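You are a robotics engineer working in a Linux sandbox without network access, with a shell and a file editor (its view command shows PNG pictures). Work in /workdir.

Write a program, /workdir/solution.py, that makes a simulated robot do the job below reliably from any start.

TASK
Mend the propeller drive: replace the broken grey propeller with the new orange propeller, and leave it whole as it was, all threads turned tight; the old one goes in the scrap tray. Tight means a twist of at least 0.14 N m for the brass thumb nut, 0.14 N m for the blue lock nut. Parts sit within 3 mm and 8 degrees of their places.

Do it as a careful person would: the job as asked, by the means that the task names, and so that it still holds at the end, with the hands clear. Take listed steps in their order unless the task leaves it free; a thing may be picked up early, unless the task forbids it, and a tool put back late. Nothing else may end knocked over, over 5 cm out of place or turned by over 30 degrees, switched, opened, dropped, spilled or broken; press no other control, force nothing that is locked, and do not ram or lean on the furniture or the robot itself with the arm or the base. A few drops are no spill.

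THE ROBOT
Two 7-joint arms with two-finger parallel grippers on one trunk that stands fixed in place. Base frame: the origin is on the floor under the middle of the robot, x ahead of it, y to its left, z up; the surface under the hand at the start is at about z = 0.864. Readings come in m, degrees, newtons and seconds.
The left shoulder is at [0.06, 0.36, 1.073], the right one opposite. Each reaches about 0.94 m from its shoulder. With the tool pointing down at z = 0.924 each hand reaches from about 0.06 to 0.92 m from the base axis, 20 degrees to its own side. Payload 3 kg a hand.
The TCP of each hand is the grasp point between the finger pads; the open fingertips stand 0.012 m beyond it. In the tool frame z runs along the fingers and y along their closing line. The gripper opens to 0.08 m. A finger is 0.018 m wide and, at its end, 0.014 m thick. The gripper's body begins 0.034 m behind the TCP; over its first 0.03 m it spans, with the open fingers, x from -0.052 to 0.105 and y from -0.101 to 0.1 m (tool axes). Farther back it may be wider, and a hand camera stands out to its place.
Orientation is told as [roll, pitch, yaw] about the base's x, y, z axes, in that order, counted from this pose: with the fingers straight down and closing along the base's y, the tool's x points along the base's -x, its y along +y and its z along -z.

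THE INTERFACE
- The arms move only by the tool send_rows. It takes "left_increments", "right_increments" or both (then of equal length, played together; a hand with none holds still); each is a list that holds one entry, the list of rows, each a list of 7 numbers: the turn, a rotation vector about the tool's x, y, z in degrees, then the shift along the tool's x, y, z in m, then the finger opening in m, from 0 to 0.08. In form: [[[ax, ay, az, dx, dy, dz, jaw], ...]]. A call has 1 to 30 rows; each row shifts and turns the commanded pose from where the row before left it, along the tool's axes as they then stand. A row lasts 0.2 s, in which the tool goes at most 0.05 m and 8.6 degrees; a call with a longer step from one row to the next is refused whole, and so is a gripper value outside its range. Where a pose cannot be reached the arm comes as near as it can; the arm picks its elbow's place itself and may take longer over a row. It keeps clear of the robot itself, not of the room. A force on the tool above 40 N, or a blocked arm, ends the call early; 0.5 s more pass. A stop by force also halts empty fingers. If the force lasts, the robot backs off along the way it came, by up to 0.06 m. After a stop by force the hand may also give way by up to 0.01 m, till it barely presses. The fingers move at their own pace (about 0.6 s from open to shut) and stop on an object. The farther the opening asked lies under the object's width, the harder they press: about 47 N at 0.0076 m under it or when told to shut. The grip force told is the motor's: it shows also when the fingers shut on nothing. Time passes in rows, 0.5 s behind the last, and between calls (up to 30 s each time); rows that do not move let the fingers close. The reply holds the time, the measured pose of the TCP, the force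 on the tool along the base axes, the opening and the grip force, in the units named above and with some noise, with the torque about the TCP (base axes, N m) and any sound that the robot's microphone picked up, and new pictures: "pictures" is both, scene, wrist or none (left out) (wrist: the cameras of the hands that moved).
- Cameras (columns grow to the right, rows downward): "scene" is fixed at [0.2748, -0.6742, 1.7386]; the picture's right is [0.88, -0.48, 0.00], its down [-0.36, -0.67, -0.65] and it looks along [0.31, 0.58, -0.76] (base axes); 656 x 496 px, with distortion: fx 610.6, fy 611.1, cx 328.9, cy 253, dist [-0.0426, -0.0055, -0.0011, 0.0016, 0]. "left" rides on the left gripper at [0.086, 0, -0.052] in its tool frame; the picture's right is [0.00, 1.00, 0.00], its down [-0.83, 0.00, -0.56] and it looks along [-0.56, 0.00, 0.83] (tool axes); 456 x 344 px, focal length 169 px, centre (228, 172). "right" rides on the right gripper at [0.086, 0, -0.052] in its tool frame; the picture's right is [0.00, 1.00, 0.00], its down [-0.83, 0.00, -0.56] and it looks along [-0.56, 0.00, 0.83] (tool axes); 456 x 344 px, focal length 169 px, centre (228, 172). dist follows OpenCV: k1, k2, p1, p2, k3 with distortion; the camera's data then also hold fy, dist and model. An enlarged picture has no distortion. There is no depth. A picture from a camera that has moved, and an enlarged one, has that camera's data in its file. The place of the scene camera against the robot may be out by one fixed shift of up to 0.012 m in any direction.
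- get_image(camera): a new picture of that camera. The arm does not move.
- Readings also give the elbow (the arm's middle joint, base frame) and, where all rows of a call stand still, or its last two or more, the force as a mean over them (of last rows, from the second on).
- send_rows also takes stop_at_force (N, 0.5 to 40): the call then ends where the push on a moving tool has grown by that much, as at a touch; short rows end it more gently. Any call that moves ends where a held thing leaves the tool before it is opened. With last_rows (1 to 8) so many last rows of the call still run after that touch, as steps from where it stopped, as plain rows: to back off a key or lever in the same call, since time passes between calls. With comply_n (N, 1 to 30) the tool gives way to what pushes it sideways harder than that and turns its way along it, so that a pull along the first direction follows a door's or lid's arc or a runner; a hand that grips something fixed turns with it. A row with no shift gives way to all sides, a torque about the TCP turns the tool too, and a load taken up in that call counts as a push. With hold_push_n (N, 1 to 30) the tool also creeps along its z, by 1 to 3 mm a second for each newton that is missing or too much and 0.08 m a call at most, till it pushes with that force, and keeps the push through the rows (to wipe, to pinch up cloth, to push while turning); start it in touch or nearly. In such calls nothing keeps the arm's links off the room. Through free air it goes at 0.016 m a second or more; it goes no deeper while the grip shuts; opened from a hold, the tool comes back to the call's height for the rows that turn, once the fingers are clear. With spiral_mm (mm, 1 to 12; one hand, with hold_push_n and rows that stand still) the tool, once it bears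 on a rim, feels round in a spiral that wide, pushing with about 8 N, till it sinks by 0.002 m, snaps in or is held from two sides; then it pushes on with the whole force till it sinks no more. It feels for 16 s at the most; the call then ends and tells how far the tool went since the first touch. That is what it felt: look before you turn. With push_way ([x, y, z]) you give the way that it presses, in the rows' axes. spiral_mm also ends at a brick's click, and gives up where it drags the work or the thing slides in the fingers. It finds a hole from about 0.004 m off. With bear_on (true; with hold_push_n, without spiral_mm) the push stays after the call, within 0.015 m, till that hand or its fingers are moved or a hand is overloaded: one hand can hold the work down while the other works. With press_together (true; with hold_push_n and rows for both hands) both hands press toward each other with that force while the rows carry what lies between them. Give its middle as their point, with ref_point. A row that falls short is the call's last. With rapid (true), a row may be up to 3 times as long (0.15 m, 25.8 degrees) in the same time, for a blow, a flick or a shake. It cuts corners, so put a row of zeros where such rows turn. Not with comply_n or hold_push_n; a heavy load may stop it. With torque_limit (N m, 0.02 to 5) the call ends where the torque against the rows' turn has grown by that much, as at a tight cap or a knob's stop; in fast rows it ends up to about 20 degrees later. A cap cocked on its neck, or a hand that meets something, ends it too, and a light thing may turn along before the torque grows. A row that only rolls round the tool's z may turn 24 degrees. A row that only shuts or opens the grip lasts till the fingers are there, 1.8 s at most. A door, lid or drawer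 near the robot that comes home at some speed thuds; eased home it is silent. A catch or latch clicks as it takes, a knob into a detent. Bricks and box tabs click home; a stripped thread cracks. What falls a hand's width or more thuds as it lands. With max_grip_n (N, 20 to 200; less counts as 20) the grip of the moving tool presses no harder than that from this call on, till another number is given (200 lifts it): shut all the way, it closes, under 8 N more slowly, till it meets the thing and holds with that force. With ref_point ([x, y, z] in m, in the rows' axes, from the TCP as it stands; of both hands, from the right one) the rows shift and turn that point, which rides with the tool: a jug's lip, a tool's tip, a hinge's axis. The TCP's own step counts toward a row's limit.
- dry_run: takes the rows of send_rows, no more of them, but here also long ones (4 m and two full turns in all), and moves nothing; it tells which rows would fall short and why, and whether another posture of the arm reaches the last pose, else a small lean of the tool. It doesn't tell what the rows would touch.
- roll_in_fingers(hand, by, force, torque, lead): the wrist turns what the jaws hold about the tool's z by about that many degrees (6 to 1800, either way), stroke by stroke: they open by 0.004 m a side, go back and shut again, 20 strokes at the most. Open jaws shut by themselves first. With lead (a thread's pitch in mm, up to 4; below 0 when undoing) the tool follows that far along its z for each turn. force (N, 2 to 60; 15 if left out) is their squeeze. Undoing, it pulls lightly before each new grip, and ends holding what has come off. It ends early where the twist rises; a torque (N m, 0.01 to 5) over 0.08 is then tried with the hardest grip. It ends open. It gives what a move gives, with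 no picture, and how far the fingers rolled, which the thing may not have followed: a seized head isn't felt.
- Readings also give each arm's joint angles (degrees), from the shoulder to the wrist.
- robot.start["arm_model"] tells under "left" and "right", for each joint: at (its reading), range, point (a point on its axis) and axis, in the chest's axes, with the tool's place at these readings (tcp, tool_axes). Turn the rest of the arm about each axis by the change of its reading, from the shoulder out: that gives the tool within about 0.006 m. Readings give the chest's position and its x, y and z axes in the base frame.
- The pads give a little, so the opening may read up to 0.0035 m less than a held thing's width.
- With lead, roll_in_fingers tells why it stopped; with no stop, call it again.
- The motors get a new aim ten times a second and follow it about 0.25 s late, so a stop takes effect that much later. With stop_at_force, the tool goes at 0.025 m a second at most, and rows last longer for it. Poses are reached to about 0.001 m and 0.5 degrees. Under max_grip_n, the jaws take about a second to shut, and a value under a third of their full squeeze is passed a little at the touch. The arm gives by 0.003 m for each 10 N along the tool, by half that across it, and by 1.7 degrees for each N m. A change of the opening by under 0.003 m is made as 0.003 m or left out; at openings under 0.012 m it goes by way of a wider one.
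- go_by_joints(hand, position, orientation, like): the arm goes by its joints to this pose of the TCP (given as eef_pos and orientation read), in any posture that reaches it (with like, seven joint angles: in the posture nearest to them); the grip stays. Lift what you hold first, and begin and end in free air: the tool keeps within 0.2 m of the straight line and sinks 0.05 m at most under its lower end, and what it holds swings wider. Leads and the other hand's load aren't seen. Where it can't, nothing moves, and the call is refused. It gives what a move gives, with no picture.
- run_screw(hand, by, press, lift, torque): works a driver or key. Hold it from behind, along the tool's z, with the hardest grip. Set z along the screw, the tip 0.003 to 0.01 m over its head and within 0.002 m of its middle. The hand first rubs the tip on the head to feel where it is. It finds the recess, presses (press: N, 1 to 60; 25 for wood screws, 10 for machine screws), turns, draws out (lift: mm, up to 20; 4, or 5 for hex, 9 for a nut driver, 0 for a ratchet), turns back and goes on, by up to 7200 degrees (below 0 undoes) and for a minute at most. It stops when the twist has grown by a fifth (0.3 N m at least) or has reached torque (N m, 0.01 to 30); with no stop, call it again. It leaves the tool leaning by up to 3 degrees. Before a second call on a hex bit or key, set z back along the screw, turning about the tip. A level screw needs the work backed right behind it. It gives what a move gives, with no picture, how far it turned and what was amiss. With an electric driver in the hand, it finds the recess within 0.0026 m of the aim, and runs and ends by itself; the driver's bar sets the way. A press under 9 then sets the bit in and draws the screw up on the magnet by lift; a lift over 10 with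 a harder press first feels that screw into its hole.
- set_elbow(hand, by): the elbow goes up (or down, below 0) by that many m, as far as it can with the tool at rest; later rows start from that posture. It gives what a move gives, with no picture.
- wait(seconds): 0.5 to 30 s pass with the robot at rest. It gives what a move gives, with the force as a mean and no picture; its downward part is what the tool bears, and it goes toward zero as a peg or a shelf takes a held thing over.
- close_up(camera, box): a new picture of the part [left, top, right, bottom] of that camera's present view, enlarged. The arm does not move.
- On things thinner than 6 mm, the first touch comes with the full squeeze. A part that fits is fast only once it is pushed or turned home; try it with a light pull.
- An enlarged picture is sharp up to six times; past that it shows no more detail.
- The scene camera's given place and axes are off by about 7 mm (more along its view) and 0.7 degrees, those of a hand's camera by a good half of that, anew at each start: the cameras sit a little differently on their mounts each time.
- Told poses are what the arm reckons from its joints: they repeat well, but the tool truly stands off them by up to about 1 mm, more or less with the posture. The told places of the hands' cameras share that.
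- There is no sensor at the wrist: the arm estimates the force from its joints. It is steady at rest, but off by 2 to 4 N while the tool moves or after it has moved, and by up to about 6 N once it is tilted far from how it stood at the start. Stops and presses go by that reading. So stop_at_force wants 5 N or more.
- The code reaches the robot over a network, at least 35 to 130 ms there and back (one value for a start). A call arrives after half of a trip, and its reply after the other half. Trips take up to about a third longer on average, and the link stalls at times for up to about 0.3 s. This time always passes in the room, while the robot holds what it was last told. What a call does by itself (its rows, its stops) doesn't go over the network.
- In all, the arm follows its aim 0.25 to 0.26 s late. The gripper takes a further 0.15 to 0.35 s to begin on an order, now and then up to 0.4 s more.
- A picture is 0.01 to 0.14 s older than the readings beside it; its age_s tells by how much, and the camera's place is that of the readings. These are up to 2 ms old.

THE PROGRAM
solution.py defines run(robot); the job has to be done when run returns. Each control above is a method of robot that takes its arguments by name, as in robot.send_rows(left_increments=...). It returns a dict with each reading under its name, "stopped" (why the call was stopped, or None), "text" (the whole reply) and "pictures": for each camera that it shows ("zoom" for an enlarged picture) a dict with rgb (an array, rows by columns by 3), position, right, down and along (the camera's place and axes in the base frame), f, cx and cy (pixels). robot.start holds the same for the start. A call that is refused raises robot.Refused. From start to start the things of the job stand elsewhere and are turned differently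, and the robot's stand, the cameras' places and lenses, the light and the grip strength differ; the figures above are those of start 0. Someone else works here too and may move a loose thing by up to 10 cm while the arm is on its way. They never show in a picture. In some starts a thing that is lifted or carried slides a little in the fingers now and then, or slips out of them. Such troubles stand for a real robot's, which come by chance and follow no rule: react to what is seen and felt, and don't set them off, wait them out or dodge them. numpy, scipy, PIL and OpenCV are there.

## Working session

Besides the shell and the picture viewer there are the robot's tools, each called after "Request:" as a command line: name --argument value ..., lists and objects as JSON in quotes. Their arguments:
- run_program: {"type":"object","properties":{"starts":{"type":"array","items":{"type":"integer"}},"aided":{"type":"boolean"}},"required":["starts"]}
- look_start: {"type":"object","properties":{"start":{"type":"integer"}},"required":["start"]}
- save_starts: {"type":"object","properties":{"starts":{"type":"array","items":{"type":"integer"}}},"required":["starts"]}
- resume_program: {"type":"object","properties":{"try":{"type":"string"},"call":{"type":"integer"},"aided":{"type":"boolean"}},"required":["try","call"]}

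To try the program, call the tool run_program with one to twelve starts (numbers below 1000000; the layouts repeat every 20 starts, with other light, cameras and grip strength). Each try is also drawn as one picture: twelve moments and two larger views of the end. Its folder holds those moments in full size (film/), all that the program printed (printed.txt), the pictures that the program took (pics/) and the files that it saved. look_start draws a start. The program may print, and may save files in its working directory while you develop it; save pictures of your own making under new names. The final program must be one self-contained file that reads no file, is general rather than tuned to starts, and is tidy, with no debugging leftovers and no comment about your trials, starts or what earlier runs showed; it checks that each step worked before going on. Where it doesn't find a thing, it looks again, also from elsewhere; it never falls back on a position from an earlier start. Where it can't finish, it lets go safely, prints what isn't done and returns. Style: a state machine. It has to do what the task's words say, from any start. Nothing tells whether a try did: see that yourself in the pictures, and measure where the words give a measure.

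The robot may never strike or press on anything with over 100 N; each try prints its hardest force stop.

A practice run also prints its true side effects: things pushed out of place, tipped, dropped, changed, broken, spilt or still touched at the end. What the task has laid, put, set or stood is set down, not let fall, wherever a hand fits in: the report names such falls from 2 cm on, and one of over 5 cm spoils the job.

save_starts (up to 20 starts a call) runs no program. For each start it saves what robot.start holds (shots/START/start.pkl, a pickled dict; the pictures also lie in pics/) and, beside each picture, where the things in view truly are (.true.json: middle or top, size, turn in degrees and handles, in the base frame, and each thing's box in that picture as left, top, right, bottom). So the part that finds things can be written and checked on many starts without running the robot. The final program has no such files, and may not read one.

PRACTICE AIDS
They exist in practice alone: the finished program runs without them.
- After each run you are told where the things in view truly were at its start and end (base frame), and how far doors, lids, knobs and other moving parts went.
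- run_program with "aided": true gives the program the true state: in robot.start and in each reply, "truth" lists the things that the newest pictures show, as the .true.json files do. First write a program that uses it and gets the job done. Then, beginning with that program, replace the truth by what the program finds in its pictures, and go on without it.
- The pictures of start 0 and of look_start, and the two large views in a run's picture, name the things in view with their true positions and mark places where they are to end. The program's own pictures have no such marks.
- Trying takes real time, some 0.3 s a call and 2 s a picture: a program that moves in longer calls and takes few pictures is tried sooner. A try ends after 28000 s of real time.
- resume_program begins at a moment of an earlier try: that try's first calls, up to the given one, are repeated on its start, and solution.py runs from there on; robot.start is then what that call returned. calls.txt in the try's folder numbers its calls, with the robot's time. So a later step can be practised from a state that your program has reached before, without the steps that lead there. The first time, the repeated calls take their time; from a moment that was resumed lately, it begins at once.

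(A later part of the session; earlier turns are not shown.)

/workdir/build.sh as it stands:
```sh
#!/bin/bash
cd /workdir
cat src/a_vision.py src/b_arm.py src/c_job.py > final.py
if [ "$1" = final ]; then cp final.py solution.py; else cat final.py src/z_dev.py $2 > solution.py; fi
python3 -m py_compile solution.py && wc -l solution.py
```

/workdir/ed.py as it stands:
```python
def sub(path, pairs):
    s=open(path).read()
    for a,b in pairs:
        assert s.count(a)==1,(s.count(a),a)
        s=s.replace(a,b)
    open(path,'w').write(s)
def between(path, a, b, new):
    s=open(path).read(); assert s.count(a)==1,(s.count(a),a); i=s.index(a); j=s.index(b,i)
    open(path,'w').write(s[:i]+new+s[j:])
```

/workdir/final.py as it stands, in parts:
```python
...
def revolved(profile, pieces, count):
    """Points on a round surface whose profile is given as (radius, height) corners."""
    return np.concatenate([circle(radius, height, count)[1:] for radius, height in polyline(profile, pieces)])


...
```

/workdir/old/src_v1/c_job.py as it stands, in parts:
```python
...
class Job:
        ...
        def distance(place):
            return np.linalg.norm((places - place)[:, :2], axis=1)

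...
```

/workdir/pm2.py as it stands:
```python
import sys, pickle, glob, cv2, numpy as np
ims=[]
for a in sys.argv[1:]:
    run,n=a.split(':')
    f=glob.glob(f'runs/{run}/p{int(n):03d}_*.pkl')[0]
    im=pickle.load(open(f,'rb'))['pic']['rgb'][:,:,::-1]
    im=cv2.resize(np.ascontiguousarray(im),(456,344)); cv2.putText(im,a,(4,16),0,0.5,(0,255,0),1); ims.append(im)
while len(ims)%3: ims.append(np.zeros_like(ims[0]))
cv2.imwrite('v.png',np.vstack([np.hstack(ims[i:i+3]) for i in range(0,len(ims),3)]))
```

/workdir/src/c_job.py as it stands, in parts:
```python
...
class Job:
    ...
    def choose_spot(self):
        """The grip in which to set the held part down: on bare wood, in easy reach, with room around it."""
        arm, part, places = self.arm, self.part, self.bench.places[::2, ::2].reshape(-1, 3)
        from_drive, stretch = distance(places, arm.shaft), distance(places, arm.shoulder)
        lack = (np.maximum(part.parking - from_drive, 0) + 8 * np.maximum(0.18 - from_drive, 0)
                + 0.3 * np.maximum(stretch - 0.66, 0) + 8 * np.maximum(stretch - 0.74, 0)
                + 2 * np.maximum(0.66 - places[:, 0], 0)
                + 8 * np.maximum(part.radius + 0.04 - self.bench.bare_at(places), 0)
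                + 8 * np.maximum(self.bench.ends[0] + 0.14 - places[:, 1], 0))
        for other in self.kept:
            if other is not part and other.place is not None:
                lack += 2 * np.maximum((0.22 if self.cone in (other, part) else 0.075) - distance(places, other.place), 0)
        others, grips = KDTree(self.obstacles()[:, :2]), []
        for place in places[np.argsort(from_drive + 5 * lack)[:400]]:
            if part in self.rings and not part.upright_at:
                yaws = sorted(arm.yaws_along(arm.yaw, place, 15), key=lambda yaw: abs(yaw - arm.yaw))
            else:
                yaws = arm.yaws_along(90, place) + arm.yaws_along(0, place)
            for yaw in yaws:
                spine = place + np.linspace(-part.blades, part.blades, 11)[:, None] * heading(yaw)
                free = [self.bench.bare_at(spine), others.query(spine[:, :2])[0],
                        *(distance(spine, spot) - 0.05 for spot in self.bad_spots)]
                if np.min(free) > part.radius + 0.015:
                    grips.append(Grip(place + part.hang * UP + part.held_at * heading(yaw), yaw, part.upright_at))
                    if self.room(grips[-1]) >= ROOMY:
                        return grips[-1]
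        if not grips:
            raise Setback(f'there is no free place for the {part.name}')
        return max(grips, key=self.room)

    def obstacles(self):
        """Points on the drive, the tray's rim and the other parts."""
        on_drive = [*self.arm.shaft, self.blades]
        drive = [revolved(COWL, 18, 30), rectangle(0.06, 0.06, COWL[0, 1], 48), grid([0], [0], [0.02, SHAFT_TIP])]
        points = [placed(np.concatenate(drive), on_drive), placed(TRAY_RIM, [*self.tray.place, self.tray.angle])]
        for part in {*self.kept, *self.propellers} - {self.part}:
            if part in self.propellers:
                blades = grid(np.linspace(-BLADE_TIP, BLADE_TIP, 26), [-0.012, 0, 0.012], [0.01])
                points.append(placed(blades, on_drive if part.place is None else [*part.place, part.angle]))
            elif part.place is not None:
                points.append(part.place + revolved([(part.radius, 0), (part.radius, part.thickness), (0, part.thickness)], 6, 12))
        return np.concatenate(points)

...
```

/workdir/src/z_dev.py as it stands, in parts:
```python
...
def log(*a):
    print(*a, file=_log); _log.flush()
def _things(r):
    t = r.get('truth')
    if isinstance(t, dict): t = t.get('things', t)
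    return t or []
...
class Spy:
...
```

```bash
cd /workdir; python3 - <<'E'
from ed import *
sub('src/c_job.py',[
("""                lack += 2 * np.maximum((0.22 if self.cone in (other, part) else 0.075) - distance(places, other.place), 0)
""","""                apart = 0.22 if self.cone in (other, part) else 0.075
                lack += 2 * np.maximum(apart - distance(places, other.place), 0)
"""),
("""                points.append(part.place + revolved([(part.radius, 0), (part.radius, part.thickness), (0, part.thickness)], 6, 12))
""","""                profile = [(part.radius, 0), (part.radius, part.thickness), (0, part.thickness)]
                points.append(part.place + revolved(profile, 6, 12))
"""),
])
E
./build.sh final
```

```text
1494 solution.py
```

Request:
run_program --starts '[52,53,54,55,56,57,58,59,60,61,62,63]'

```text
start 52: the program ran to its end; ended at 831 s after 477 calls; force stops 0; side effects: none; picture: runs/031_start52/film.png
truly, at the start (base frame, m): new orange propeller middle [0.63, -0.33, 0.89], turned -90.0 degrees; spinner cone middle [0.675, -0.03, 1.013], turned -90.0 degrees; broken grey propeller middle [0.675, -0.012, 0.982], turned -90.0 degrees; scrap tray top [0.645, 0.31, 0.868], turned -90.0 degrees
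truly, at the end (base frame, m): new orange propeller middle [0.675, -0.03, 0.982], turned -90.0 degrees; propeller washer middle [0.675, -0.031, 0.991], turned -90.0 degrees; brass thumb nut middle [0.675, -0.03, 0.999], turned 52.0 degrees; blue lock nut middle [0.675, -0.03, 1.01], turned 50.0 degrees; spinner cone middle [0.675, -0.03, 1.013], turned -90.0 degrees; broken grey propeller middle [0.65, 0.326, 0.874], turned -89.0 degrees; scrap tray top [0.645, 0.31, 0.868], turned -90.0 degrees; scrap tray middle [0.645, 0.31, 0.875], turned -90.0 degrees; propeller leaflet middle [0.8, -0.386, 0.997], turned -95.0 degrees
truly, parts that move: upper right workbench drawer slides from 0 (shut) to 300 (open) mm: 0 at the start, 0 to 0 on the way, 0 at the end; lower right workbench drawer slides from 0 (shut) to 300 (open) mm: 0 at the start, 0 to 0 on the way, 0 at the end; vice jaw slides from 0 (shut) to 80 (open) mm: 0 at the start, 0 to 0 on the way, 0 at the end; upper left workbench drawer slides from 0 (shut) to 300 (open) mm: 0 at the start, 0 to 0 on the way, 0 at the end; vice handle turns from 0 (shut) to 7200 (open) degrees: 0 at the start, 0 to 0 on the way, 0 at the end; lower left workbench drawer slides from 0 (shut) to 300 (open) mm: 0 at the start, 0 to 0 on the way, 0 at the end
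The propeller is replaced.

start 53: the program ran to its end; ended at 865 s after 503 calls; force stops 0; side effects: none; picture: runs/031_start53/film.png
truly, at the start (base frame, m): new orange propeller middle [0.63, -0.28, 0.89], turned -90.0 degrees; spinner cone middle [0.675, 0.02, 1.013], turned -90.0 degrees; broken grey propeller middle [0.675, 0.039, 0.982], turned -90.0 degrees; scrap tray top [0.645, 0.36, 0.868], turned -90.0 degrees; scrap tray middle [0.645, 0.36, 0.875], turned -90.0 degrees
truly, at the end (base frame, m): new orange propeller middle [0.675, 0.02, 0.982], turned -90.0 degrees; propeller washer middle [0.674, 0.02, 0.991], turned -90.0 degrees; brass thumb nut middle [0.675, 0.02, 0.999], turned 56.0 degrees; blue lock nut middle [0.675, 0.02, 1.01], turned 50.0 degrees; spinner cone middle [0.675, 0.02, 1.013], turned -93.0 degrees; broken grey propeller middle [0.646, 0.377, 0.874], turned -90.0 degrees; scrap tray top [0.645, 0.36, 0.868], turned -90.0 degrees; scrap tray middle [0.645, 0.36, 0.875], turned -90.0 degrees; propeller leaflet middle [0.806, -0.35, 0.997], turned -95.0 degrees
truly, parts that move: upper right workbench drawer slides from 0 (shut) to 300 (open) mm: 0 at the start, 0 to 0 on the way, 0 at the end; lower right workbench drawer slides from 0 (shut) to 300 (open) mm: 0 at the start, 0 to 0 on the way, 0 at the end; vice jaw slides from 0 (shut) to 80 (open) mm: 0 at the start, 0 to 0 on the way, 0 at the end; upper left workbench drawer slides from 0 (shut) to 300 (open) mm: 0 at the start, 0 to 0 on the way, 0 at the end; lower left workbench drawer slides from 0 (shut) to 300 (open) mm: 0 at the start, 0 to 0 on the way, 0 at the end; vice handle turns from 0 (shut) to 7200 (open) degrees: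 0 at the start, 0 to 0 on the way, 0 at the end
MOUNT: the new propeller slipped out of the fingers
The propeller is replaced.

start 54: the program ran to its end; ended at 803 s after 471 calls; force stops 0; side effects: none; picture: runs/031_start54/film.png
truly, at the start (base frame, m): new orange propeller middle [0.63, -0.28, 0.89], turned -90.0 degrees; spinner cone middle [0.675, 0.02, 1.013], turned -90.0 degrees; broken grey propeller middle [0.675, 0.039, 0.982], turned -90.0 degrees; scrap tray top [0.645, 0.36, 0.868], turned -90.0 degrees
truly, at the end (base frame, m): new orange propeller middle [0.675, 0.02, 0.982], turned -90.0 degrees; propeller washer middle [0.675, 0.02, 0.991], turned -90.0 degrees; brass thumb nut middle [0.675, 0.02, 0.999], turned 44.0 degrees; blue lock nut middle [0.675, 0.02, 1.01], turned 45.0 degrees; spinner cone middle [0.675, 0.02, 1.013], turned -90.0 degrees; broken grey propeller middle [0.645, 0.376, 0.874], turned -90.0 degrees; scrap tray top [0.645, 0.36, 0.868], turned -90.0 degrees; scrap tray middle [0.645, 0.36, 0.875], turned -90.0 degrees; propeller leaflet middle [0.793, -0.328, 0.997], turned -99.0 degrees
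truly, parts that move: upper right workbench drawer slides from 0 (shut) to 300 (open) mm: 0 at the start, 0 to 0 on the way, 0 at the end; lower right workbench drawer slides from 0 (shut) to 300 (open) mm: 0 at the start, 0 to 0 on the way, 0 at the end; vice jaw slides from 0 (shut) to 80 (open) mm: 0 at the start, 0 to 0 on the way, 0 at the end; upper left workbench drawer slides from 0 (shut) to 300 (open) mm: 0 at the start, 0 to 0 on the way, 0 at the end; lower left workbench drawer slides from 0 (shut) to 300 (open) mm: 0 at the start, 0 to 0 on the way, 0 at the end; vice handle turns from 0 (shut) to 7200 (open) degrees: 0 at the start, 0 to 0 on the way, 0 at the end
The propeller is replaced.

start 55: the program ran to its end; ended at 841 s after 491 calls; force stops 0; side effects: none; picture: runs/031_start55/film.png
truly, at the start (base frame, m): new orange propeller middle [0.63, -0.28, 0.89], turned -90.0 degrees; spinner cone middle [0.675, 0.02, 1.013], turned -90.0 degrees; broken grey propeller middle [0.675, 0.039, 0.982], turned -90.0 degrees; scrap tray top [0.645, 0.36, 0.868], turned -90.0 degrees; propeller leaflet middle [0.778, -0.329, 0.997], turned -93.0 degrees; scrap tray middle [0.645, 0.36, 0.875], turned -90.0 degrees
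truly, at the end (base frame, m): new orange propeller middle [0.675, 0.02, 0.982], turned -90.0 degrees; propeller washer middle [0.675, 0.02, 0.991], turned -90.0 degrees; brass thumb nut middle [0.675, 0.02, 0.999], turned 49.0 degrees; blue lock nut middle [0.675, 0.02, 1.01], turned 58.0 degrees; spinner cone middle [0.675, 0.02, 1.013], turned -91.0 degrees; broken grey propeller middle [0.645, 0.375, 0.874], turned -90.0 degrees; scrap tray top [0.645, 0.36, 0.868], turned -90.0 degrees; scrap tray middle [0.645, 0.36, 0.875], turned -90.0 degrees; propeller leaflet middle [0.778, -0.329, 0.997], turned -93.0 degrees
truly, parts that move: upper right workbench drawer slides from 0 (shut) to 300 (open) mm: 0 at the start, 0 to 0 on the way, 0 at the end; lower right workbench drawer slides from 0 (shut) to 300 (open) mm: 0 at the start, 0 to 0 on the way, 0 at the end; vice jaw slides from 0 (shut) to 80 (open) mm: 0 at the start, 0 to 0 on the way, 0 at the end; upper left workbench drawer slides from 0 (shut) to 300 (open) mm: 0 at the start, 0 to 0 on the way, 0 at the end; lower left workbench drawer slides from 0 (shut) to 300 (open) mm: 0 at the start, 0 to 0 on the way, 0 at the end; vice handle turns from 0 (shut) to 7200 (open) degrees: 0 at the start, 0 to 0 on the way, 0 at the end
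PICK_UP: the fingers missed the blue lock nut
The propeller is replaced.

start 56: the program ran to its end; ended at 878 s after 519 calls; force stops 0; side effects: none; picture: runs/031_start56/film.png
truly, at the start (base frame, m): new orange propeller middle [0.63, -0.28, 0.89], turned -90.0 degrees; spinner cone middle [0.675, 0.02, 1.013], turned -90.0 degrees; broken grey propeller middle [0.675, 0.039, 0.982], turned -90.0 degrees; scrap tray top [0.645, 0.36, 0.868], turned -90.0 degrees; scrap tray middle [0.645, 0.36, 0.875], turned -90.0 degrees
truly, at the end (base frame, m): new orange propeller middle [0.675, 0.02, 0.982], turned -90.0 degrees; propeller washer middle [0.675, 0.02, 0.991], turned -90.0 degrees; brass thumb nut middle [0.675, 0.02, 0.999], turned 164.0 degrees; blue lock nut middle [0.675, 0.02, 1.01], turned 52.0 degrees; spinner cone middle [0.675, 0.02, 1.013], turned -90.0 degrees; broken grey propeller middle [0.644, 0.381, 0.874], turned -90.0 degrees; scrap tray top [0.645, 0.36, 0.868], turned -90.0 degrees; scrap tray middle [0.645, 0.36, 0.875], turned -90.0 degrees; propeller leaflet middle [0.823, -0.322, 0.997], turned -93.0 degrees
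truly, parts that move: upper right workbench drawer slides from 0 (shut) to 300 (open) mm: 0 at the start, 0 to 0 on the way, 0 at the end; lower right workbench drawer slides from 0 (shut) to 300 (open) mm: 0 at the start, 0 to 0 on the way, 0 at the end; vice jaw slides from 0 (shut) to 80 (open) mm: 0 at the start, 0 to 0 on the way, 0 at the end; upper left workbench drawer slides from 0 (shut) to 300 (open) mm: 0 at the start, 0 to 0 on the way, 0 at the end; lower left workbench drawer slides from 0 (shut) to 300 (open) mm: 0 at the start, 0 to 0 on the way, 0 at the end; vice handle turns from 0 (shut) to 7200 (open) degrees: 0 at the start, 0 to 0 on the way, 0 at the end
PARK: the brass thumb nut slipped out of the fingers
The brass thumb nut lies too near to the propeller: that is taken off first.
The propeller is replaced.

start 57: the program ran to its end; ended at 773 s after 470 calls; force stops 0; side effects: none; picture: runs/031_start57/film.png
truly, at the start (base frame, m): new orange propeller middle [0.63, -0.33, 0.89], turned -90.0 degrees; spinner cone middle [0.675, -0.03, 1.013], turned -90.0 degrees; broken grey propeller middle [0.675, -0.011, 0.982], turned -90.0 degrees; scrap tray top [0.645, 0.31, 0.868], turned -90.0 degrees
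truly, at the end (base frame, m): new orange propeller middle [0.675, -0.03, 0.982], turned -90.0 degrees; propeller washer middle [0.675, -0.029, 0.991], turned -90.0 degrees; brass thumb nut middle [0.675, -0.03, 0.999], turned 51.0 degrees; blue lock nut middle [0.675, -0.03, 1.01], turned 52.0 degrees; spinner cone middle [0.675, -0.03, 1.013], turned -90.0 degrees; broken grey propeller middle [0.646, 0.328, 0.874], turned -90.0 degrees; scrap tray top [0.645, 0.31, 0.868], turned -90.0 degrees; scrap tray middle [0.645, 0.31, 0.875], turned -90.0 degrees; propeller leaflet middle [0.814, -0.36, 0.997], turned -89.0 degrees
truly, parts that move: upper right workbench drawer slides from 0 (shut) to 300 (open) mm: 0 at the start, 0 to 0 on the way, 0 at the end; lower right workbench drawer slides from 0 (shut) to 300 (open) mm: 0 at the start, 0 to 0 on the way, 0 at the end; vice jaw slides from 0 (shut) to 80 (open) mm: 0 at the start, 0 to 0 on the way, 0 at the end; upper left workbench drawer slides from 0 (shut) to 300 (open) mm: 0 at the start, 0 to 0 on the way, 0 at the end; lower left workbench drawer slides from 0 (shut) to 300 (open) mm: 0 at the start, 0 to 0 on the way, 0 at the end; vice handle turns from 0 (shut) to 7200 (open) degrees: 0 at the start, 0 to 0 on the way, 0 at the end
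The propeller is replaced.

start 58: the program ran to its end; ended at 816 s after 481 calls; force stops 0; side effects: none; picture: runs/031_start58/film.png
truly, at the start (base frame, m): new orange propeller middle [0.63, -0.28, 0.89], turned -90.0 degrees; spinner cone middle [0.675, 0.02, 1.013], turned -90.0 degrees; broken grey propeller middle [0.675, 0.039, 0.982], turned -90.0 degrees; scrap tray top [0.645, 0.36, 0.868], turned -90.0 degrees; scrap tray middle [0.645, 0.36, 0.875], turned -90.0 degrees
truly, at the end (base frame, m): new orange propeller middle [0.675, 0.02, 0.982], turned -89.0 degrees; propeller washer middle [0.676, 0.02, 0.991], turned -90.0 degrees; brass thumb nut middle [0.675, 0.02, 0.999], turned 37.0 degrees; blue lock nut middle [0.675, 0.02, 1.01], turned 47.0 degrees; spinner cone middle [0.675, 0.02, 1.013], turned -91.0 degrees; broken grey propeller middle [0.646, 0.378, 0.874], turned -90.0 degrees; scrap tray top [0.645, 0.36, 0.868], turned -90.0 degrees; scrap tray middle [0.645, 0.36, 0.875], turned -90.0 degrees; propeller leaflet middle [0.815, -0.299, 0.997], turned -91.0 degrees
truly, parts that move: upper right workbench drawer slides from 0 (shut) to 300 (open) mm: 0 at the start, 0 to 0 on the way, 0 at the end; lower right workbench drawer slides from 0 (shut) to 300 (open) mm: 0 at the start, 0 to 0 on the way, 0 at the end; vice jaw slides from 0 (shut) to 80 (open) mm: 0 at the start, 0 to 0 on the way, 0 at the end; upper left workbench drawer slides from 0 (shut) to 300 (open) mm: 0 at the start, 0 to 0 on the way, 0 at the end; lower left workbench drawer slides from 0 (shut) to 300 (open) mm: 0 at the start, 0 to 0 on the way, 0 at the end; vice handle turns from 0 (shut) to 7200 (open) degrees: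 0 at the start, 0 to 0 on the way, 0 at the end
MOUNT: the brass thumb nut slipped out of the fingers
The propeller is replaced.

start 59: the program ran to its end; ended at 778 s after 458 calls; force stops 0; side effects: none; picture: runs/031_start59/film.png
truly, at the start (base frame, m): new orange propeller middle [0.63, -0.28, 0.89], turned -90.0 degrees; spinner cone middle [0.675, 0.02, 1.013], turned -90.0 degrees; broken grey propeller middle [0.675, 0.038, 0.982], turned -90.0 degrees; scrap tray top [0.645, 0.36, 0.868], turned -90.0 degrees; scrap tray middle [0.645, 0.36, 0.875], turned -90.0 degrees; propeller leaflet middle [0.774, -0.323, 0.997], turned -93.0 degrees
truly, at the end (base frame, m): new orange propeller middle [0.675, 0.02, 0.982], turned -91.0 degrees; propeller washer middle [0.675, 0.019, 0.991], turned -90.0 degrees; brass thumb nut middle [0.675, 0.02, 0.999], turned 51.0 degrees; blue lock nut middle [0.675, 0.02, 1.01], turned 48.0 degrees; spinner cone middle [0.675, 0.02, 1.013], turned -90.0 degrees; broken grey propeller middle [0.645, 0.383, 0.874], turned -90.0 degrees; scrap tray top [0.645, 0.36, 0.868], turned -90.0 degrees; scrap tray middle [0.645, 0.36, 0.875], turned -90.0 degrees; propeller leaflet middle [0.774, -0.323, 0.997], turned -93.0 degrees
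truly, parts that move: upper right workbench drawer slides from 0 (shut) to 300 (open) mm: 0 at the start, 0 to 0 on the way, 0 at the end; lower right workbench drawer slides from 0 (shut) to 300 (open) mm: 0 at the start, 0 to 0 on the way, 0 at the end; vice jaw slides from 0 (shut) to 80 (open) mm: 0 at the start, 0 to 0 on the way, 0 at the end; upper left workbench drawer slides from 0 (shut) to 300 (open) mm: 0 at the start, 0 to 0 on the way, 0 at the end; lower left workbench drawer slides from 0 (shut) to 300 (open) mm: 0 at the start, 0 to 0 on the way, 0 at the end; vice handle turns from 0 (shut) to 7200 (open) degrees: 0 at the start, 0 to 0 on the way, 0 at the end
The propeller is replaced.

start 60: the program ran to its end; ended at 795 s after 467 calls; force stops 0; side effects: none; picture: runs/031_start60/film.png
truly, at the start (base frame, m): new orange propeller middle [0.63, -0.28, 0.89], turned -90.0 degrees; spinner cone middle [0.675, 0.02, 1.013], turned -90.0 degrees; broken grey propeller middle [0.675, 0.038, 0.982], turned -90.0 degrees; scrap tray top [0.645, 0.36, 0.868], turned -90.0 degrees; propeller leaflet middle [0.784, -0.334, 0.997], turned -93.0 degrees
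truly, at the end (base frame, m): new orange propeller middle [0.675, 0.02, 0.982], turned -91.0 degrees; propeller washer middle [0.675, 0.02, 0.991], turned -90.0 degrees; brass thumb nut middle [0.675, 0.02, 0.999], turned 51.0 degrees; blue lock nut middle [0.675, 0.02, 1.01], turned 49.0 degrees; spinner cone middle [0.675, 0.02, 1.013], turned -91.0 degrees; broken grey propeller middle [0.646, 0.376, 0.874], turned -90.0 degrees; scrap tray top [0.645, 0.36, 0.868], turned -90.0 degrees; scrap tray middle [0.645, 0.36, 0.875], turned -90.0 degrees; propeller leaflet middle [0.784, -0.334, 0.997], turned -93.0 degrees
truly, parts that move: upper right workbench drawer slides from 0 (shut) to 300 (open) mm: 0 at the start, 0 to 0 on the way, 0 at the end; lower right workbench drawer slides from 0 (shut) to 300 (open) mm: 0 at the start, 0 to 0 on the way, 0 at the end; vice jaw slides from 0 (shut) to 80 (open) mm: 0 at the start, 0 to 0 on the way, 0 at the end; upper left workbench drawer slides from 0 (shut) to 300 (open) mm: 0 at the start, 0 to 0 on the way, 0 at the end; lower left workbench drawer slides from 0 (shut) to 300 (open) mm: 0 at the start, 0 to 0 on the way, 0 at the end; vice handle turns from 0 (shut) to 7200 (open) degrees: 0 at the start, 0 to 0 on the way, 0 at the end
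The propeller is replaced.

start 61: the program ran to its end; ended at 823 s after 485 calls; force stops 0; side effects: none; picture: runs/031_start61/film.png
truly, at the start (base frame, m): new orange propeller middle [0.63, -0.28, 0.89], turned -90.0 degrees; spinner cone middle [0.675, 0.02, 1.013], turned -90.0 degrees; broken grey propeller middle [0.675, 0.038, 0.982], turned -90.0 degrees; scrap tray top [0.645, 0.36, 0.868], turned -90.0 degrees; propeller leaflet middle [0.807, -0.302, 0.997], turned -93.0 degrees
truly, at the end (base frame, m): new orange propeller middle [0.675, 0.019, 0.982], turned -90.0 degrees; propeller washer middle [0.674, 0.019, 0.991], turned -90.0 degrees; brass thumb nut middle [0.675, 0.02, 0.999], turned 53.0 degrees; blue lock nut middle [0.675, 0.02, 1.01], turned 50.0 degrees; spinner cone middle [0.675, 0.02, 1.013], turned -92.0 degrees; broken grey propeller middle [0.645, 0.379, 0.874], turned -90.0 degrees; scrap tray top [0.645, 0.36, 0.868], turned -90.0 degrees; scrap tray middle [0.645, 0.36, 0.875], turned -90.0 degrees; propeller leaflet middle [0.807, -0.302, 0.997], turned -93.0 degrees
truly, parts that move: upper right workbench drawer slides from 0 (shut) to 300 (open) mm: 0 at the start, 0 to 0 on the way, 0 at the end; lower right workbench drawer slides from 0 (shut) to 300 (open) mm: 0 at the start, 0 to 0 on the way, 0 at the end; vice jaw slides from 0 (shut) to 80 (open) mm: 0 at the start, 0 to 0 on the way, 0 at the end; upper left workbench drawer slides from 0 (shut) to 300 (open) mm: 0 at the start, 0 to 0 on the way, 0 at the end; vice handle turns from 0 (shut) to 7200 (open) degrees: 0 at the start, 0 to 0 on the way, 0 at the end; lower left workbench drawer slides from 0 (shut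) to 300 (open) mm: 0 at the start, 0 to 0 on the way, 0 at the end
MEASURE: the cone is not seen from close by
The propeller is replaced.

start 62: the program ran to its end; ended at 809 s after 463 calls; force stops 0; side effects: none; picture: runs/031_start62/film.png
truly, at the start (base frame, m): new orange propeller middle [0.63, -0.28, 0.89], turned -90.0 degrees; spinner cone middle [0.675, 0.02, 1.013], turned -90.0 degrees; broken grey propeller middle [0.675, 0.038, 0.982], turned -90.0 degrees; scrap tray top [0.645, 0.36, 0.868], turned -90.0 degrees; scrap tray middle [0.645, 0.36, 0.875], turned -90.0 degrees; propeller leaflet middle [0.795, -0.328, 0.997], turned -90.0 degrees
truly, at the end (base frame, m): new orange propeller middle [0.675, 0.02, 0.982], turned -90.0 degrees; propeller washer middle [0.675, 0.02, 0.991], turned -90.0 degrees; brass thumb nut middle [0.675, 0.02, 0.999], turned 54.0 degrees; blue lock nut middle [0.675, 0.02, 1.01], turned 54.0 degrees; spinner cone middle [0.675, 0.02, 1.013], turned -90.0 degrees; broken grey propeller middle [0.646, 0.38, 0.874], turned -90.0 degrees; scrap tray top [0.645, 0.36, 0.868], turned -90.0 degrees; scrap tray middle [0.645, 0.36, 0.875], turned -90.0 degrees; propeller leaflet middle [0.795, -0.328, 0.997], turned -90.0 degrees
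truly, parts that move: upper right workbench drawer slides from 0 (shut) to 300 (open) mm: 0 at the start, 0 to 0 on the way, 0 at the end; lower right workbench drawer slides from 0 (shut) to 300 (open) mm: 0 at the start, 0 to 0 on the way, 0 at the end; vice jaw slides from 0 (shut) to 80 (open) mm: 0 at the start, 0 to 0 on the way, 0 at the end; upper left workbench drawer slides from 0 (shut) to 300 (open) mm: 0 at the start, 0 to 0 on the way, 0 at the end; lower left workbench drawer slides from 0 (shut) to 300 (open) mm: 0 at the start, 0 to 0 on the way, 0 at the end; vice handle turns from 0 (shut) to 7200 (open) degrees: 0 at the start, 0 to 0 on the way, 0 at the end
The propeller is replaced.

start 63: the program ran to its end; ended at 793 s after 466 calls; force stops 0; side effects: none; picture: runs/031_start63/film.png
truly, at the start (base frame, m): new orange propeller middle [0.63, -0.28, 0.89], turned -90.0 degrees; spinner cone middle [0.675, 0.02, 1.013], turned -90.0 degrees; broken grey propeller middle [0.675, 0.038, 0.982], turned -90.0 degrees; scrap tray top [0.645, 0.36, 0.868], turned -90.0 degrees; scrap tray middle [0.645, 0.36, 0.875], turned -90.0 degrees; propeller leaflet middle [0.799, -0.313, 0.997], turned -85.0 degrees
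truly, at the end (base frame, m): new orange propeller middle [0.675, 0.02, 0.982], turned -91.0 degrees; propeller washer middle [0.675, 0.02, 0.991], turned -90.0 degrees; brass thumb nut middle [0.675, 0.02, 0.999], turned 50.0 degrees; blue lock nut middle [0.675, 0.02, 1.01], turned 50.0 degrees; spinner cone middle [0.675, 0.02, 1.013], turned -90.0 degrees; broken grey propeller middle [0.645, 0.381, 0.874], turned -90.0 degrees; scrap tray top [0.645, 0.36, 0.868], turned -90.0 degrees; scrap tray middle [0.645, 0.36, 0.875], turned -90.0 degrees; propeller leaflet middle [0.799, -0.313, 0.997], turned -85.0 degrees
truly, parts that move: upper right workbench drawer slides from 0 (shut) to 300 (open) mm: 0 at the start, 0 to 0 on the way, 0 at the end; lower right workbench drawer slides from 0 (shut) to 300 (open) mm: 0 at the start, 0 to 0 on the way, 0 at the end; vice jaw slides from 0 (shut) to 80 (open) mm: 0 at the start, 0 to 0 on the way, 0 at the end; upper left workbench drawer slides from 0 (shut) to 300 (open) mm: 0 at the start, 0 to 0 on the way, 0 at the end; lower left workbench drawer slides from 0 (shut) to 300 (open) mm: 0 at the start, 0 to 0 on the way, 0 at the end; vice handle turns from 0 (shut) to 7200 (open) degrees: 0 at the start, 0 to 0 on the way, 0 at the end
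The propeller is replaced.
```

```bash
cd /workdir; cp final.py old/final_031.py; ls runs/031_start56 | head; grep -n "roll_in" runs/031_start56/calls.txt | cut -c1-400; sed -n 1,3p runs/031_start56/calls.txt | cut -c1-300
```

```text
calls.txt
film
film.png
pics
printed.txt
solution.py
406:406 677.7 s roll_in_fingers
476:476 817.5 s roll_in_fingers
1 1.2 s send_rows
2 2.3 s send_rows
3 2.4 s get_image
```

```bash
cd /workdir; ./build.sh dev; for s in 52 54 56 58; do grep "roll_in" runs/031_start$s/calls.txt | tr '\n' ';'; echo; done
```

```text
1623 solution.py
355 612.9 s roll_in_fingers;428 760.3 s roll_in_fingers;
356 597.4 s roll_in_fingers;429 741.9 s roll_in_fingers;
406 677.7 s roll_in_fingers;476 817.5 s roll_in_fingers;
368 613.8 s roll_in_fingers;439 756.9 s roll_in_fingers;
```

Request:
run_program --starts '[56,61,53,58]' --aided true

```text
start 56: the program ran to its end; ended at 826 s after 498 calls; force stops 0; side effects: none; picture: runs/032_start56/film.png
truly, at the start (base frame, m): new orange propeller middle [0.63, -0.28, 0.89], turned -90.0 degrees; spinner cone middle [0.675, 0.02, 1.013], turned -90.0 degrees; broken grey propeller middle [0.675, 0.039, 0.982], turned -90.0 degrees; scrap tray top [0.645, 0.36, 0.868], turned -90.0 degrees; scrap tray middle [0.645, 0.36, 0.875], turned -90.0 degrees
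truly, at the end (base frame, m): new orange propeller middle [0.675, 0.02, 0.982], turned -90.0 degrees; propeller washer middle [0.675, 0.02, 0.991], turned -91.0 degrees; brass thumb nut middle [0.675, 0.02, 0.999], turned 51.0 degrees; blue lock nut middle [0.675, 0.02, 1.01], turned 53.0 degrees; spinner cone middle [0.675, 0.02, 1.013], turned -91.0 degrees; broken grey propeller middle [0.644, 0.38, 0.874], turned -90.0 degrees; scrap tray top [0.645, 0.36, 0.868], turned -90.0 degrees; scrap tray middle [0.645, 0.36, 0.875], turned -90.0 degrees; propeller leaflet middle [0.823, -0.322, 0.997], turned -93.0 degrees
truly, parts that move: upper right workbench drawer slides from 0 (shut) to 300 (open) mm: 0 at the start, 0 to 0 on the way, 0 at the end; lower right workbench drawer slides from 0 (shut) to 300 (open) mm: 0 at the start, 0 to 0 on the way, 0 at the end; upper left workbench drawer slides from 0 (shut) to 300 (open) mm: 0 at the start, 0 to 0 on the way, 0 at the end; lower left workbench drawer slides from 0 (shut) to 300 (open) mm: 0 at the start, 0 to 0 on the way, 0 at the end; vice jaw slides from 0 (shut) to 80 (open) mm: 0 at the start, 0 to 0 on the way, 0 at the end; vice handle turns from 0 (shut) to 7200 (open) degrees: 0 at the start, 0 to 0 on the way, 0 at the end
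PARK: the spinner cone slipped out of the fingers
PARK: the blue lock nut slipped out of the fingers
The propeller is replaced.

start 61: the program ran to its end; ended at 868 s after 514 calls; force stops 0; side effects: none; picture: runs/032_start61/film.png
truly, at the start (base frame, m): new orange propeller middle [0.63, -0.28, 0.89], turned -90.0 degrees; spinner cone middle [0.675, 0.02, 1.013], turned -90.0 degrees; broken grey propeller middle [0.675, 0.038, 0.982], turned -90.0 degrees; scrap tray top [0.645, 0.36, 0.868], turned -90.0 degrees; propeller leaflet middle [0.807, -0.302, 0.997], turned -93.0 degrees
truly, at the end (base frame, m): new orange propeller middle [0.675, 0.02, 0.982], turned -91.0 degrees; propeller washer middle [0.675, 0.021, 0.991], turned -26.0 degrees; brass thumb nut middle [0.675, 0.02, 0.999], turned 53.0 degrees; blue lock nut middle [0.675, 0.02, 1.01], turned 49.0 degrees; spinner cone middle [0.675, 0.02, 1.013], turned -90.0 degrees; broken grey propeller middle [0.646, 0.38, 0.874], turned -91.0 degrees; scrap tray top [0.645, 0.36, 0.868], turned -90.0 degrees; scrap tray middle [0.645, 0.36, 0.875], turned -90.0 degrees; propeller leaflet middle [0.807, -0.302, 0.997], turned -93.0 degrees
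truly, parts that move: upper right workbench drawer slides from 0 (shut) to 300 (open) mm: 0 at the start, 0 to 0 on the way, 0 at the end; lower right workbench drawer slides from 0 (shut) to 300 (open) mm: 0 at the start, 0 to 0 on the way, 0 at the end; vice jaw slides from 0 (shut) to 80 (open) mm: 0 at the start, 0 to 0 on the way, 0 at the end; upper left workbench drawer slides from 0 (shut) to 300 (open) mm: 0 at the start, 0 to 0 on the way, 0 at the end; vice handle turns from 0 (shut) to 7200 (open) degrees: 0 at the start, 0 to 0 on the way, 0 at the end; lower left workbench drawer slides from 0 (shut) to 300 (open) mm: 0 at the start, 0 to 0 on the way, 0 at the end
MEASURE: the cone is not seen from close by
PICK_UP: the fingers missed the washer
The propeller is replaced.

start 53: the program ran to its end; ended at 836 s after 488 calls; force stops 0; side effects: none; picture: runs/032_start53/film.png
truly, at the start (base frame, m): new orange propeller middle [0.63, -0.28, 0.89], turned -90.0 degrees; spinner cone middle [0.675, 0.02, 1.013], turned -90.0 degrees; broken grey propeller middle [0.675, 0.039, 0.982], turned -90.0 degrees; scrap tray top [0.645, 0.36, 0.868], turned -90.0 degrees; scrap tray middle [0.645, 0.36, 0.875], turned -90.0 degrees
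truly, at the end (base frame, m): new orange propeller middle [0.675, 0.02, 0.982], turned -90.0 degrees; propeller washer middle [0.675, 0.02, 0.991], turned -90.0 degrees; brass thumb nut middle [0.675, 0.02, 0.999], turned 41.0 degrees; blue lock nut middle [0.675, 0.02, 1.01], turned 50.0 degrees; spinner cone middle [0.675, 0.02, 1.013], turned -91.0 degrees; broken grey propeller middle [0.646, 0.38, 0.874], turned -90.0 degrees; scrap tray top [0.645, 0.36, 0.868], turned -90.0 degrees; scrap tray middle [0.645, 0.36, 0.875], turned -90.0 degrees; propeller leaflet middle [0.806, -0.35, 0.997], turned -95.0 degrees
truly, parts that move: upper right workbench drawer slides from 0 (shut) to 300 (open) mm: 0 at the start, 0 to 0 on the way, 0 at the end; lower right workbench drawer slides from 0 (shut) to 300 (open) mm: 0 at the start, 0 to 0 on the way, 0 at the end; vice jaw slides from 0 (shut) to 80 (open) mm: 0 at the start, 0 to 0 on the way, 0 at the end; upper left workbench drawer slides from 0 (shut) to 300 (open) mm: 0 at the start, 0 to 0 on the way, 0 at the end; lower left workbench drawer slides from 0 (shut) to 300 (open) mm: 0 at the start, 0 to 0 on the way, 0 at the end; vice handle turns from 0 (shut) to 7200 (open) degrees: 0 at the start, 0 to 0 on the way, 0 at the end
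MOUNT: the brass thumb nut slipped out of the fingers
The propeller is replaced.

start 58: the program ran to its end; ended at 784 s after 475 calls; force stops 0; side effects: none; picture: runs/032_start58/film.png
truly, at the start (base frame, m): new orange propeller middle [0.63, -0.28, 0.89], turned -90.0 degrees; spinner cone middle [0.675, 0.02, 1.013], turned -90.0 degrees; broken grey propeller middle [0.675, 0.039, 0.982], turned -90.0 degrees; scrap tray top [0.645, 0.36, 0.868], turned -90.0 degrees; scrap tray middle [0.645, 0.36, 0.875], turned -90.0 degrees
truly, at the end (base frame, m): new orange propeller middle [0.675, 0.02, 0.982], turned -90.0 degrees; propeller washer middle [0.675, 0.019, 0.991], turned -91.0 degrees; brass thumb nut middle [0.675, 0.02, 0.999], turned 51.0 degrees; blue lock nut middle [0.675, 0.02, 1.01], turned 52.0 degrees; spinner cone middle [0.675, 0.02, 1.013], turned -91.0 degrees; broken grey propeller middle [0.645, 0.38, 0.874], turned -90.0 degrees; scrap tray top [0.645, 0.36, 0.868], turned -90.0 degrees; scrap tray middle [0.645, 0.36, 0.875], turned -90.0 degrees; propeller leaflet middle [0.815, -0.299, 0.997], turned -91.0 degrees
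truly, parts that move: upper right workbench drawer slides from 0 (shut) to 300 (open) mm: 0 at the start, 0 to 0 on the way, 0 at the end; lower right workbench drawer slides from 0 (shut) to 300 (open) mm: 0 at the start, 0 to 0 on the way, 0 at the end; vice jaw slides from 0 (shut) to 80 (open) mm: 0 at the start, 0 to 0 on the way, 0 at the end; upper left workbench drawer slides from 0 (shut) to 300 (open) mm: 0 at the start, 0 to 0 on the way, 0 at the end; lower left workbench drawer slides from 0 (shut) to 300 (open) mm: 0 at the start, 0 to 0 on the way, 0 at the end; vice handle turns from 0 (shut) to 7200 (open) degrees: 0 at the start, 0 to 0 on the way, 0 at the end
PICK_UP: the fingers missed the blue lock nut
The propeller is replaced.
```

```bash
cd /workdir; python3 drops.py 032; cat > tmp/x.py <<'E'

def run(robot):
    spy = Spy(robot)
    r = spy.get_image(camera='left')
    log(robot.start['text'])
    for a in _things(r):
        if 'nut' in a['name'] or 'washer' in a['name']: log(a)
    r = spy.roll_in_fingers(hand='left', by=60, force=15, torque=0.16, lead=1.25)
    r = spy.get_image(camera='left')
    for k in range(3):
        spy.send_rows(left_increments=[[[0,0,-20,0,0,0,0.036]]*3])
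        r = spy.roll_in_fingers(hand='left', by=60, force=15, torque=0.16, lead=1.25)
        r = spy.get_image(camera='left')
E
./build.sh dev tmp/x.py
```

```text
032_start53 brass mount @ 0.75 0.37 0.90 -> [0.749, 0.373, 0.869] 42.0 0  sear pick mount 
032_start56 cone park @ 0.77 0.44 0.94 -> [0.769, 0.318, 0.901] -90.0 0  sear pick park next_step 
032_start56 blue park @ 0.76 0.45 0.90 -> [0.762, 0.398, 0.869] 56.0 0  sear next_step 
1636 solution.py
```

Request:
resume_program --try "031_start56" --call 405 --aided true

```text
start 56: the program ran to its end; ended at 719 s after 12 calls; force stops 0; side effects: none; picture: runs/033_start56/film.png
truly, at the start (base frame, m): new orange propeller middle [0.63, -0.28, 0.89], turned -90.0 degrees; spinner cone middle [0.675, 0.02, 1.013], turned -90.0 degrees; broken grey propeller middle [0.675, 0.039, 0.982], turned -90.0 degrees; scrap tray top [0.645, 0.36, 0.868], turned -90.0 degrees; scrap tray middle [0.645, 0.36, 0.875], turned -90.0 degrees
truly, at the end (base frame, m): new orange propeller middle [0.675, 0.02, 0.982], turned -90.0 degrees; propeller washer middle [0.675, 0.02, 0.991], turned -90.0 degrees; brass thumb nut middle [0.675, 0.02, 0.999], turned 164.0 degrees; blue lock nut middle [0.761, 0.45, 0.869], turned 54.0 degrees; spinner cone middle [0.664, 0.661, 0.901], turned -90.0 degrees; broken grey propeller middle [0.644, 0.381, 0.874], turned -90.0 degrees; scrap tray top [0.645, 0.36, 0.868], turned -90.0 degrees; upper right workbench drawer middle [0.732, -0.118, 0.72], slid to 0.0 (shut 0.0, open 0.3); scrap tray middle [0.645, 0.36, 0.875], turned -90.0 degrees; propeller leaflet middle [0.823, -0.322, 0.997], turned -93.0 degrees; lower right workbench drawer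 middle [0.732, -0.118, 0.626], slid to 0.0 (shut 0.0, open 0.3); balsa sheet middle [0.966, 0.32, 0.872], turned -88.0 degrees
truly, parts that move: upper right workbench drawer slides from 0 (shut) to 300 (open) mm: 0 at the start, 0 to 0 on the way, 0 at the end; lower right workbench drawer slides from 0 (shut) to 300 (open) mm: 0 at the start, 0 to 0 on the way, 0 at the end; vice jaw slides from 0 (shut) to 80 (open) mm: 0 at the start, 0 to 0 on the way, 0 at the end; upper left workbench drawer slides from 0 (shut) to 300 (open) mm: 0 at the start, 0 to 0 on the way, 0 at the end; lower left workbench drawer slides from 0 (shut) to 300 (open) mm: 0 at the start, 0 to 0 on the way, 0 at the end; vice handle turns from 0 (shut) to 7200 (open) degrees: 0 at the start, 0 to 0 on the way, 0 at the end
```

```bash
cd /workdir; grep -v "^left_\|^right_\|^chest\|joints allow" runs/033_start56/log.txt | cut -c1-330; sed -n '345,410p' runs/031_start56/calls.txt | awk '{printf "%s:%s ", $1, $2}'
```

```text
  #1 get_image left p001_
        TRUE new [0.675, 0.02, 0.982] -90.0 0
        TRUE washer [0.675, 0.02, 0.991] -90.0 0
        TRUE brass [0.675, 0.02, 0.999] 164.0 0
        TRUE cone [0.664, 0.661, 0.901] -90.0 0
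        TRUE old [0.644, 0.381, 0.874] -90.0 0
        TRUE tray [0.645, 0.36, 0.875] -90.0 0
        TRUE leaf [0.823, -0.322, 0.997] -93.0 0
t: 664.6
{'name': 'propeller washer', 'centre': [0.675, 0.02, 0.991], 'size': [0.027, 0.027, 0.005], 'yaw': -90.0, 'tilt': 0, 'foot_top_z': [0.988, 0.993]}
{'name': 'brass thumb nut', 'centre': [0.675, 0.02, 0.999], 'size': [0.027, 0.027, 0.011], 'yaw': 164.0, 'tilt': 0, 'foot_top_z': [0.993, 1.004]}
  #2 t678 roll l n0 p[0.675, 0.0208, 1.0076] o[0.0, 0.1, -29.9] F[-0.3, 0.8, 0.6] w0.0407 g0 J30/31/-1/84/0/65/-1 {'hand': 'left', 'by': 60, 'force': 15, 'torque': 0.16, 'lead': 1.25} ['fingers rolled: 2.0', 'strokes: 2', 'stopped: the twist at the wrist rose to the torque asked for']
        TRUE brass [0.675, 0.02, 0.999] 165.0 0
  #3 get_image left p002_
  #4 t679 send l n3 p[0.675, 0.0207, 1.0078] o[-0.2, 0.0, 30.2] F[-0.3, -0.8, 1.9] w0.0357 g0 J36/31/-10/85/6/65/56  
  #5 t691 roll l n0 p[0.6753, 0.0208, 1.0077] o[0.0, 0.0, 29.1] F[-0.2, -1.0, -0.6] w0.0407 g0 J36/31/-9/84/5/65/55 {'hand': 'left', 'by': 60, 'force': 15, 'torque': 0.16, 'lead': 1.25} ['fingers rolled: 1.0', 'strokes: 2', 'stopped: the twist at the wrist rose to the torque asked for']
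  #6 get_image left p003_
        TRUE blue [0.761, 0.45, 0.869] 54.0 0
  #7 t692 send l n3 p[0.6751, 0.021, 1.0076] o[0.0, 0.0, 89.5] F[0.9, 0.0, -0.4] w0.0357 g0 J43/32/-18/84/10/65/113  
  #8 t705 roll l n0 p[0.6751, 0.0212, 1.0079] o[0.0, 0.0, 89.0] F[0.7, 0.2, -0.3] w0.0407 g0 J43/32/-18/84/10/66/112 {'hand': 'left', 'by': 60, 'force': 15, 'torque': 0.16, 'lead': 1.25} ['fingers rolled: 1.0', 'strokes: 2', 'stopped: the twist at the wrist rose to the torque asked for']
        TRUE brass [0.675, 0.02, 0.999] 164.0 0
  #9 get_image left p004_
  #10 t707 send l n3 p[0.6751, 0.0197, 1.0085] o[0.2, 0.1, 122.2] F[-0.2, -1.1, 0.5] w0.0357 g0 J77/82/-100/79/84/102/119  ['left hand out of reach, approached as far as the arm can: row 2 (row 2: joint 7 at its end (1 is at the shoulder); short by 0.0 m and 7.0 degrees)']
  #11 t719 roll l n0 p[0.675, 0.021, 1.0084] o[0.0, 0.1, 118.8] F[0.1, -0.6, 0.5] w0.0408 g0 J78/81/-99/80/82/100/115 {'hand': 'left', 'by': 60, 'force': 15, 'torque': 0.16, 'lead': 1.25} ['fingers rolled: 2.0', 'strokes: 2', 'stopped: the twist at the wrist rose to the torque asked for']
  #12 get_image left p005_
345:548.0 346:551.2 347:552.9 348:554.2 349:557.3 350:559.8 351:561.0 352:561.9 353:562.9 354:563.8 355:568.8 356:569.9 357:571.1 358:572.3 359:573.5 360:574.7 361:575.5 362:576.3 363:578.3 364:579.5 365:580.7 366:581.5 367:582.5 368:584.5 369:585.5 370:588.9 371:590.5 372:593.8 373:594.8 374:598.1 375:599.3 376:602.5 377:603.6 378:607.0 379:608.2 380:611.3 381:612.5 382:615.9 383:617.0 384:620.2 385:621.4 386:624.7 387:626.2 388:629.4 389:630.5 390:633.9 391:634.9 392:638.0 393:639.2 394:642.6 395:643.7 396:646.9 397:648.1 398:651.4 399:652.4 400:655.6 401:656.8 402:660.2 403:661.4 404:663.8 405:664.6 406:677.7 407:679.1 408:680.2 409:681.4 410:682.2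 
```

```bash
cd /workdir; grep -v "^  #.*send\|TRUE" runs/032_start61/log.txt | head -40 | cut -c1-150; python3 pm2.py 032_start61:3 032_start61:4 032_start61:5 032_start61:6 032_start61:9 032_start61:10;  grep -h "LOCATE CONE_SHAPE" runs/029*/log.txt runs/032*/log.txt | awk '{print $(NF-2), $NF}' | sort -k2 -n | head -12 | tr '\n' ';'
```

```text
STATE survey None call 0
  #3 get_image left p001_survey
  #4 get_image right p002_survey
     LOCATE DRIVE_SHAPE [0.6768 0.0172 0.976 ] ang 0.0 col 0.55 edge 0.47
     LOCATE TRAY_SHAPE [0.6452 0.3547 0.864 ] ang 89.8 col 0.97 edge 0.60
     LOCATE TRAY_SHAPE [ 0.8484 -0.1054  0.864 ] ang 17.0 col 0.43 edge 0.30
     LOCATE prop [0.5219 0.1691 0.884 ] ang 83.5 col 0.38 edge 0.22
     LOCATE prop [ 0.6294 -0.2812  0.884 ] ang 88.1 col 0.69 edge 0.43
STATE measure None call 4
  #6 close_up right p003_measure
     LOCATE CONE_SHAPE [0.6776 0.0196 0.9727] ang 0.0 col 0.73 edge 0.99
  #9 close_up right p004_measure
     LOCATE CONE_SHAPE [0.6718 0.0188 0.9745] ang 0.0 col 0.16 edge 0.92
  #13 close_up left p005_measure
     LOCATE CONE_SHAPE [0.6779 0.018  0.9714] ang 0.0 col 0.74 edge 0.98
  #16 close_up left p006_measure
     LOCATE CONE_SHAPE [0.6813 0.017  0.9866] ang 0.0 col 0.23 edge 0.31
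SETBACK the cone is not seen from close by
STATE survey None call 16
  #21 get_image left p007_survey
  #22 get_image right p008_survey
     LOCATE DRIVE_SHAPE [0.675  0.0182 0.976 ] ang 0.0 col 0.55 edge 0.38
     LOCATE TRAY_SHAPE [0.6454 0.3547 0.864 ] ang 90.4 col 0.96 edge 0.57
     LOCATE TRAY_SHAPE [ 0.8671 -0.1819  0.864 ] ang 115.9 col 0.39 edge 0.25
     LOCATE prop [0.5364 0.094  0.884 ] ang 90.7 col 0.32 edge 0.20
     LOCATE prop [ 0.6303 -0.2824  0.884 ] ang 90.8 col 0.65 edge 0.46
STATE measure None call 22
  #25 close_up right p009_measure
     LOCATE CONE_SHAPE [0.6753 0.0188 0.9745] ang 0.0 col 0.71 edge 0.96
  #28 close_up right p010_measure
     LOCATE CONE_SHAPE [0.6746 0.019  0.9769] ang 0.0 col 0.16 edge 0.91
  #32 close_up left p011_measure
     LOCATE CONE_SHAPE [0.6781 0.0177 0.9708] ang 0.0 col 0.74 edge 0.98
  #35 close_up left p012_measure
     LOCATE CONE_SHAPE [0.6721 0.0195 0.9745] ang 0.0 col 0.17 edge 0.89
  #37 close_up left p013_measure
     LOCATE BLADES_SHAPE [0.6751 0.0173 0.976 ] ang 90.2 col 0.95 edge 0.75
STATE next_step None call 37
STATE take_off spinner cone call 37
     TOP spinner cone 1.0492 seated None shaft [0.6751 0.0186 0.976 ]
0.23 0.31;0.97 0.71;0.62 0.79;0.48 0.80;0.33 0.81;0.48 0.81;0.48 0.81;0.54 0.81;0.63 0.82;0.48 0.84;0.77 0.84;0.48 0.86;
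```

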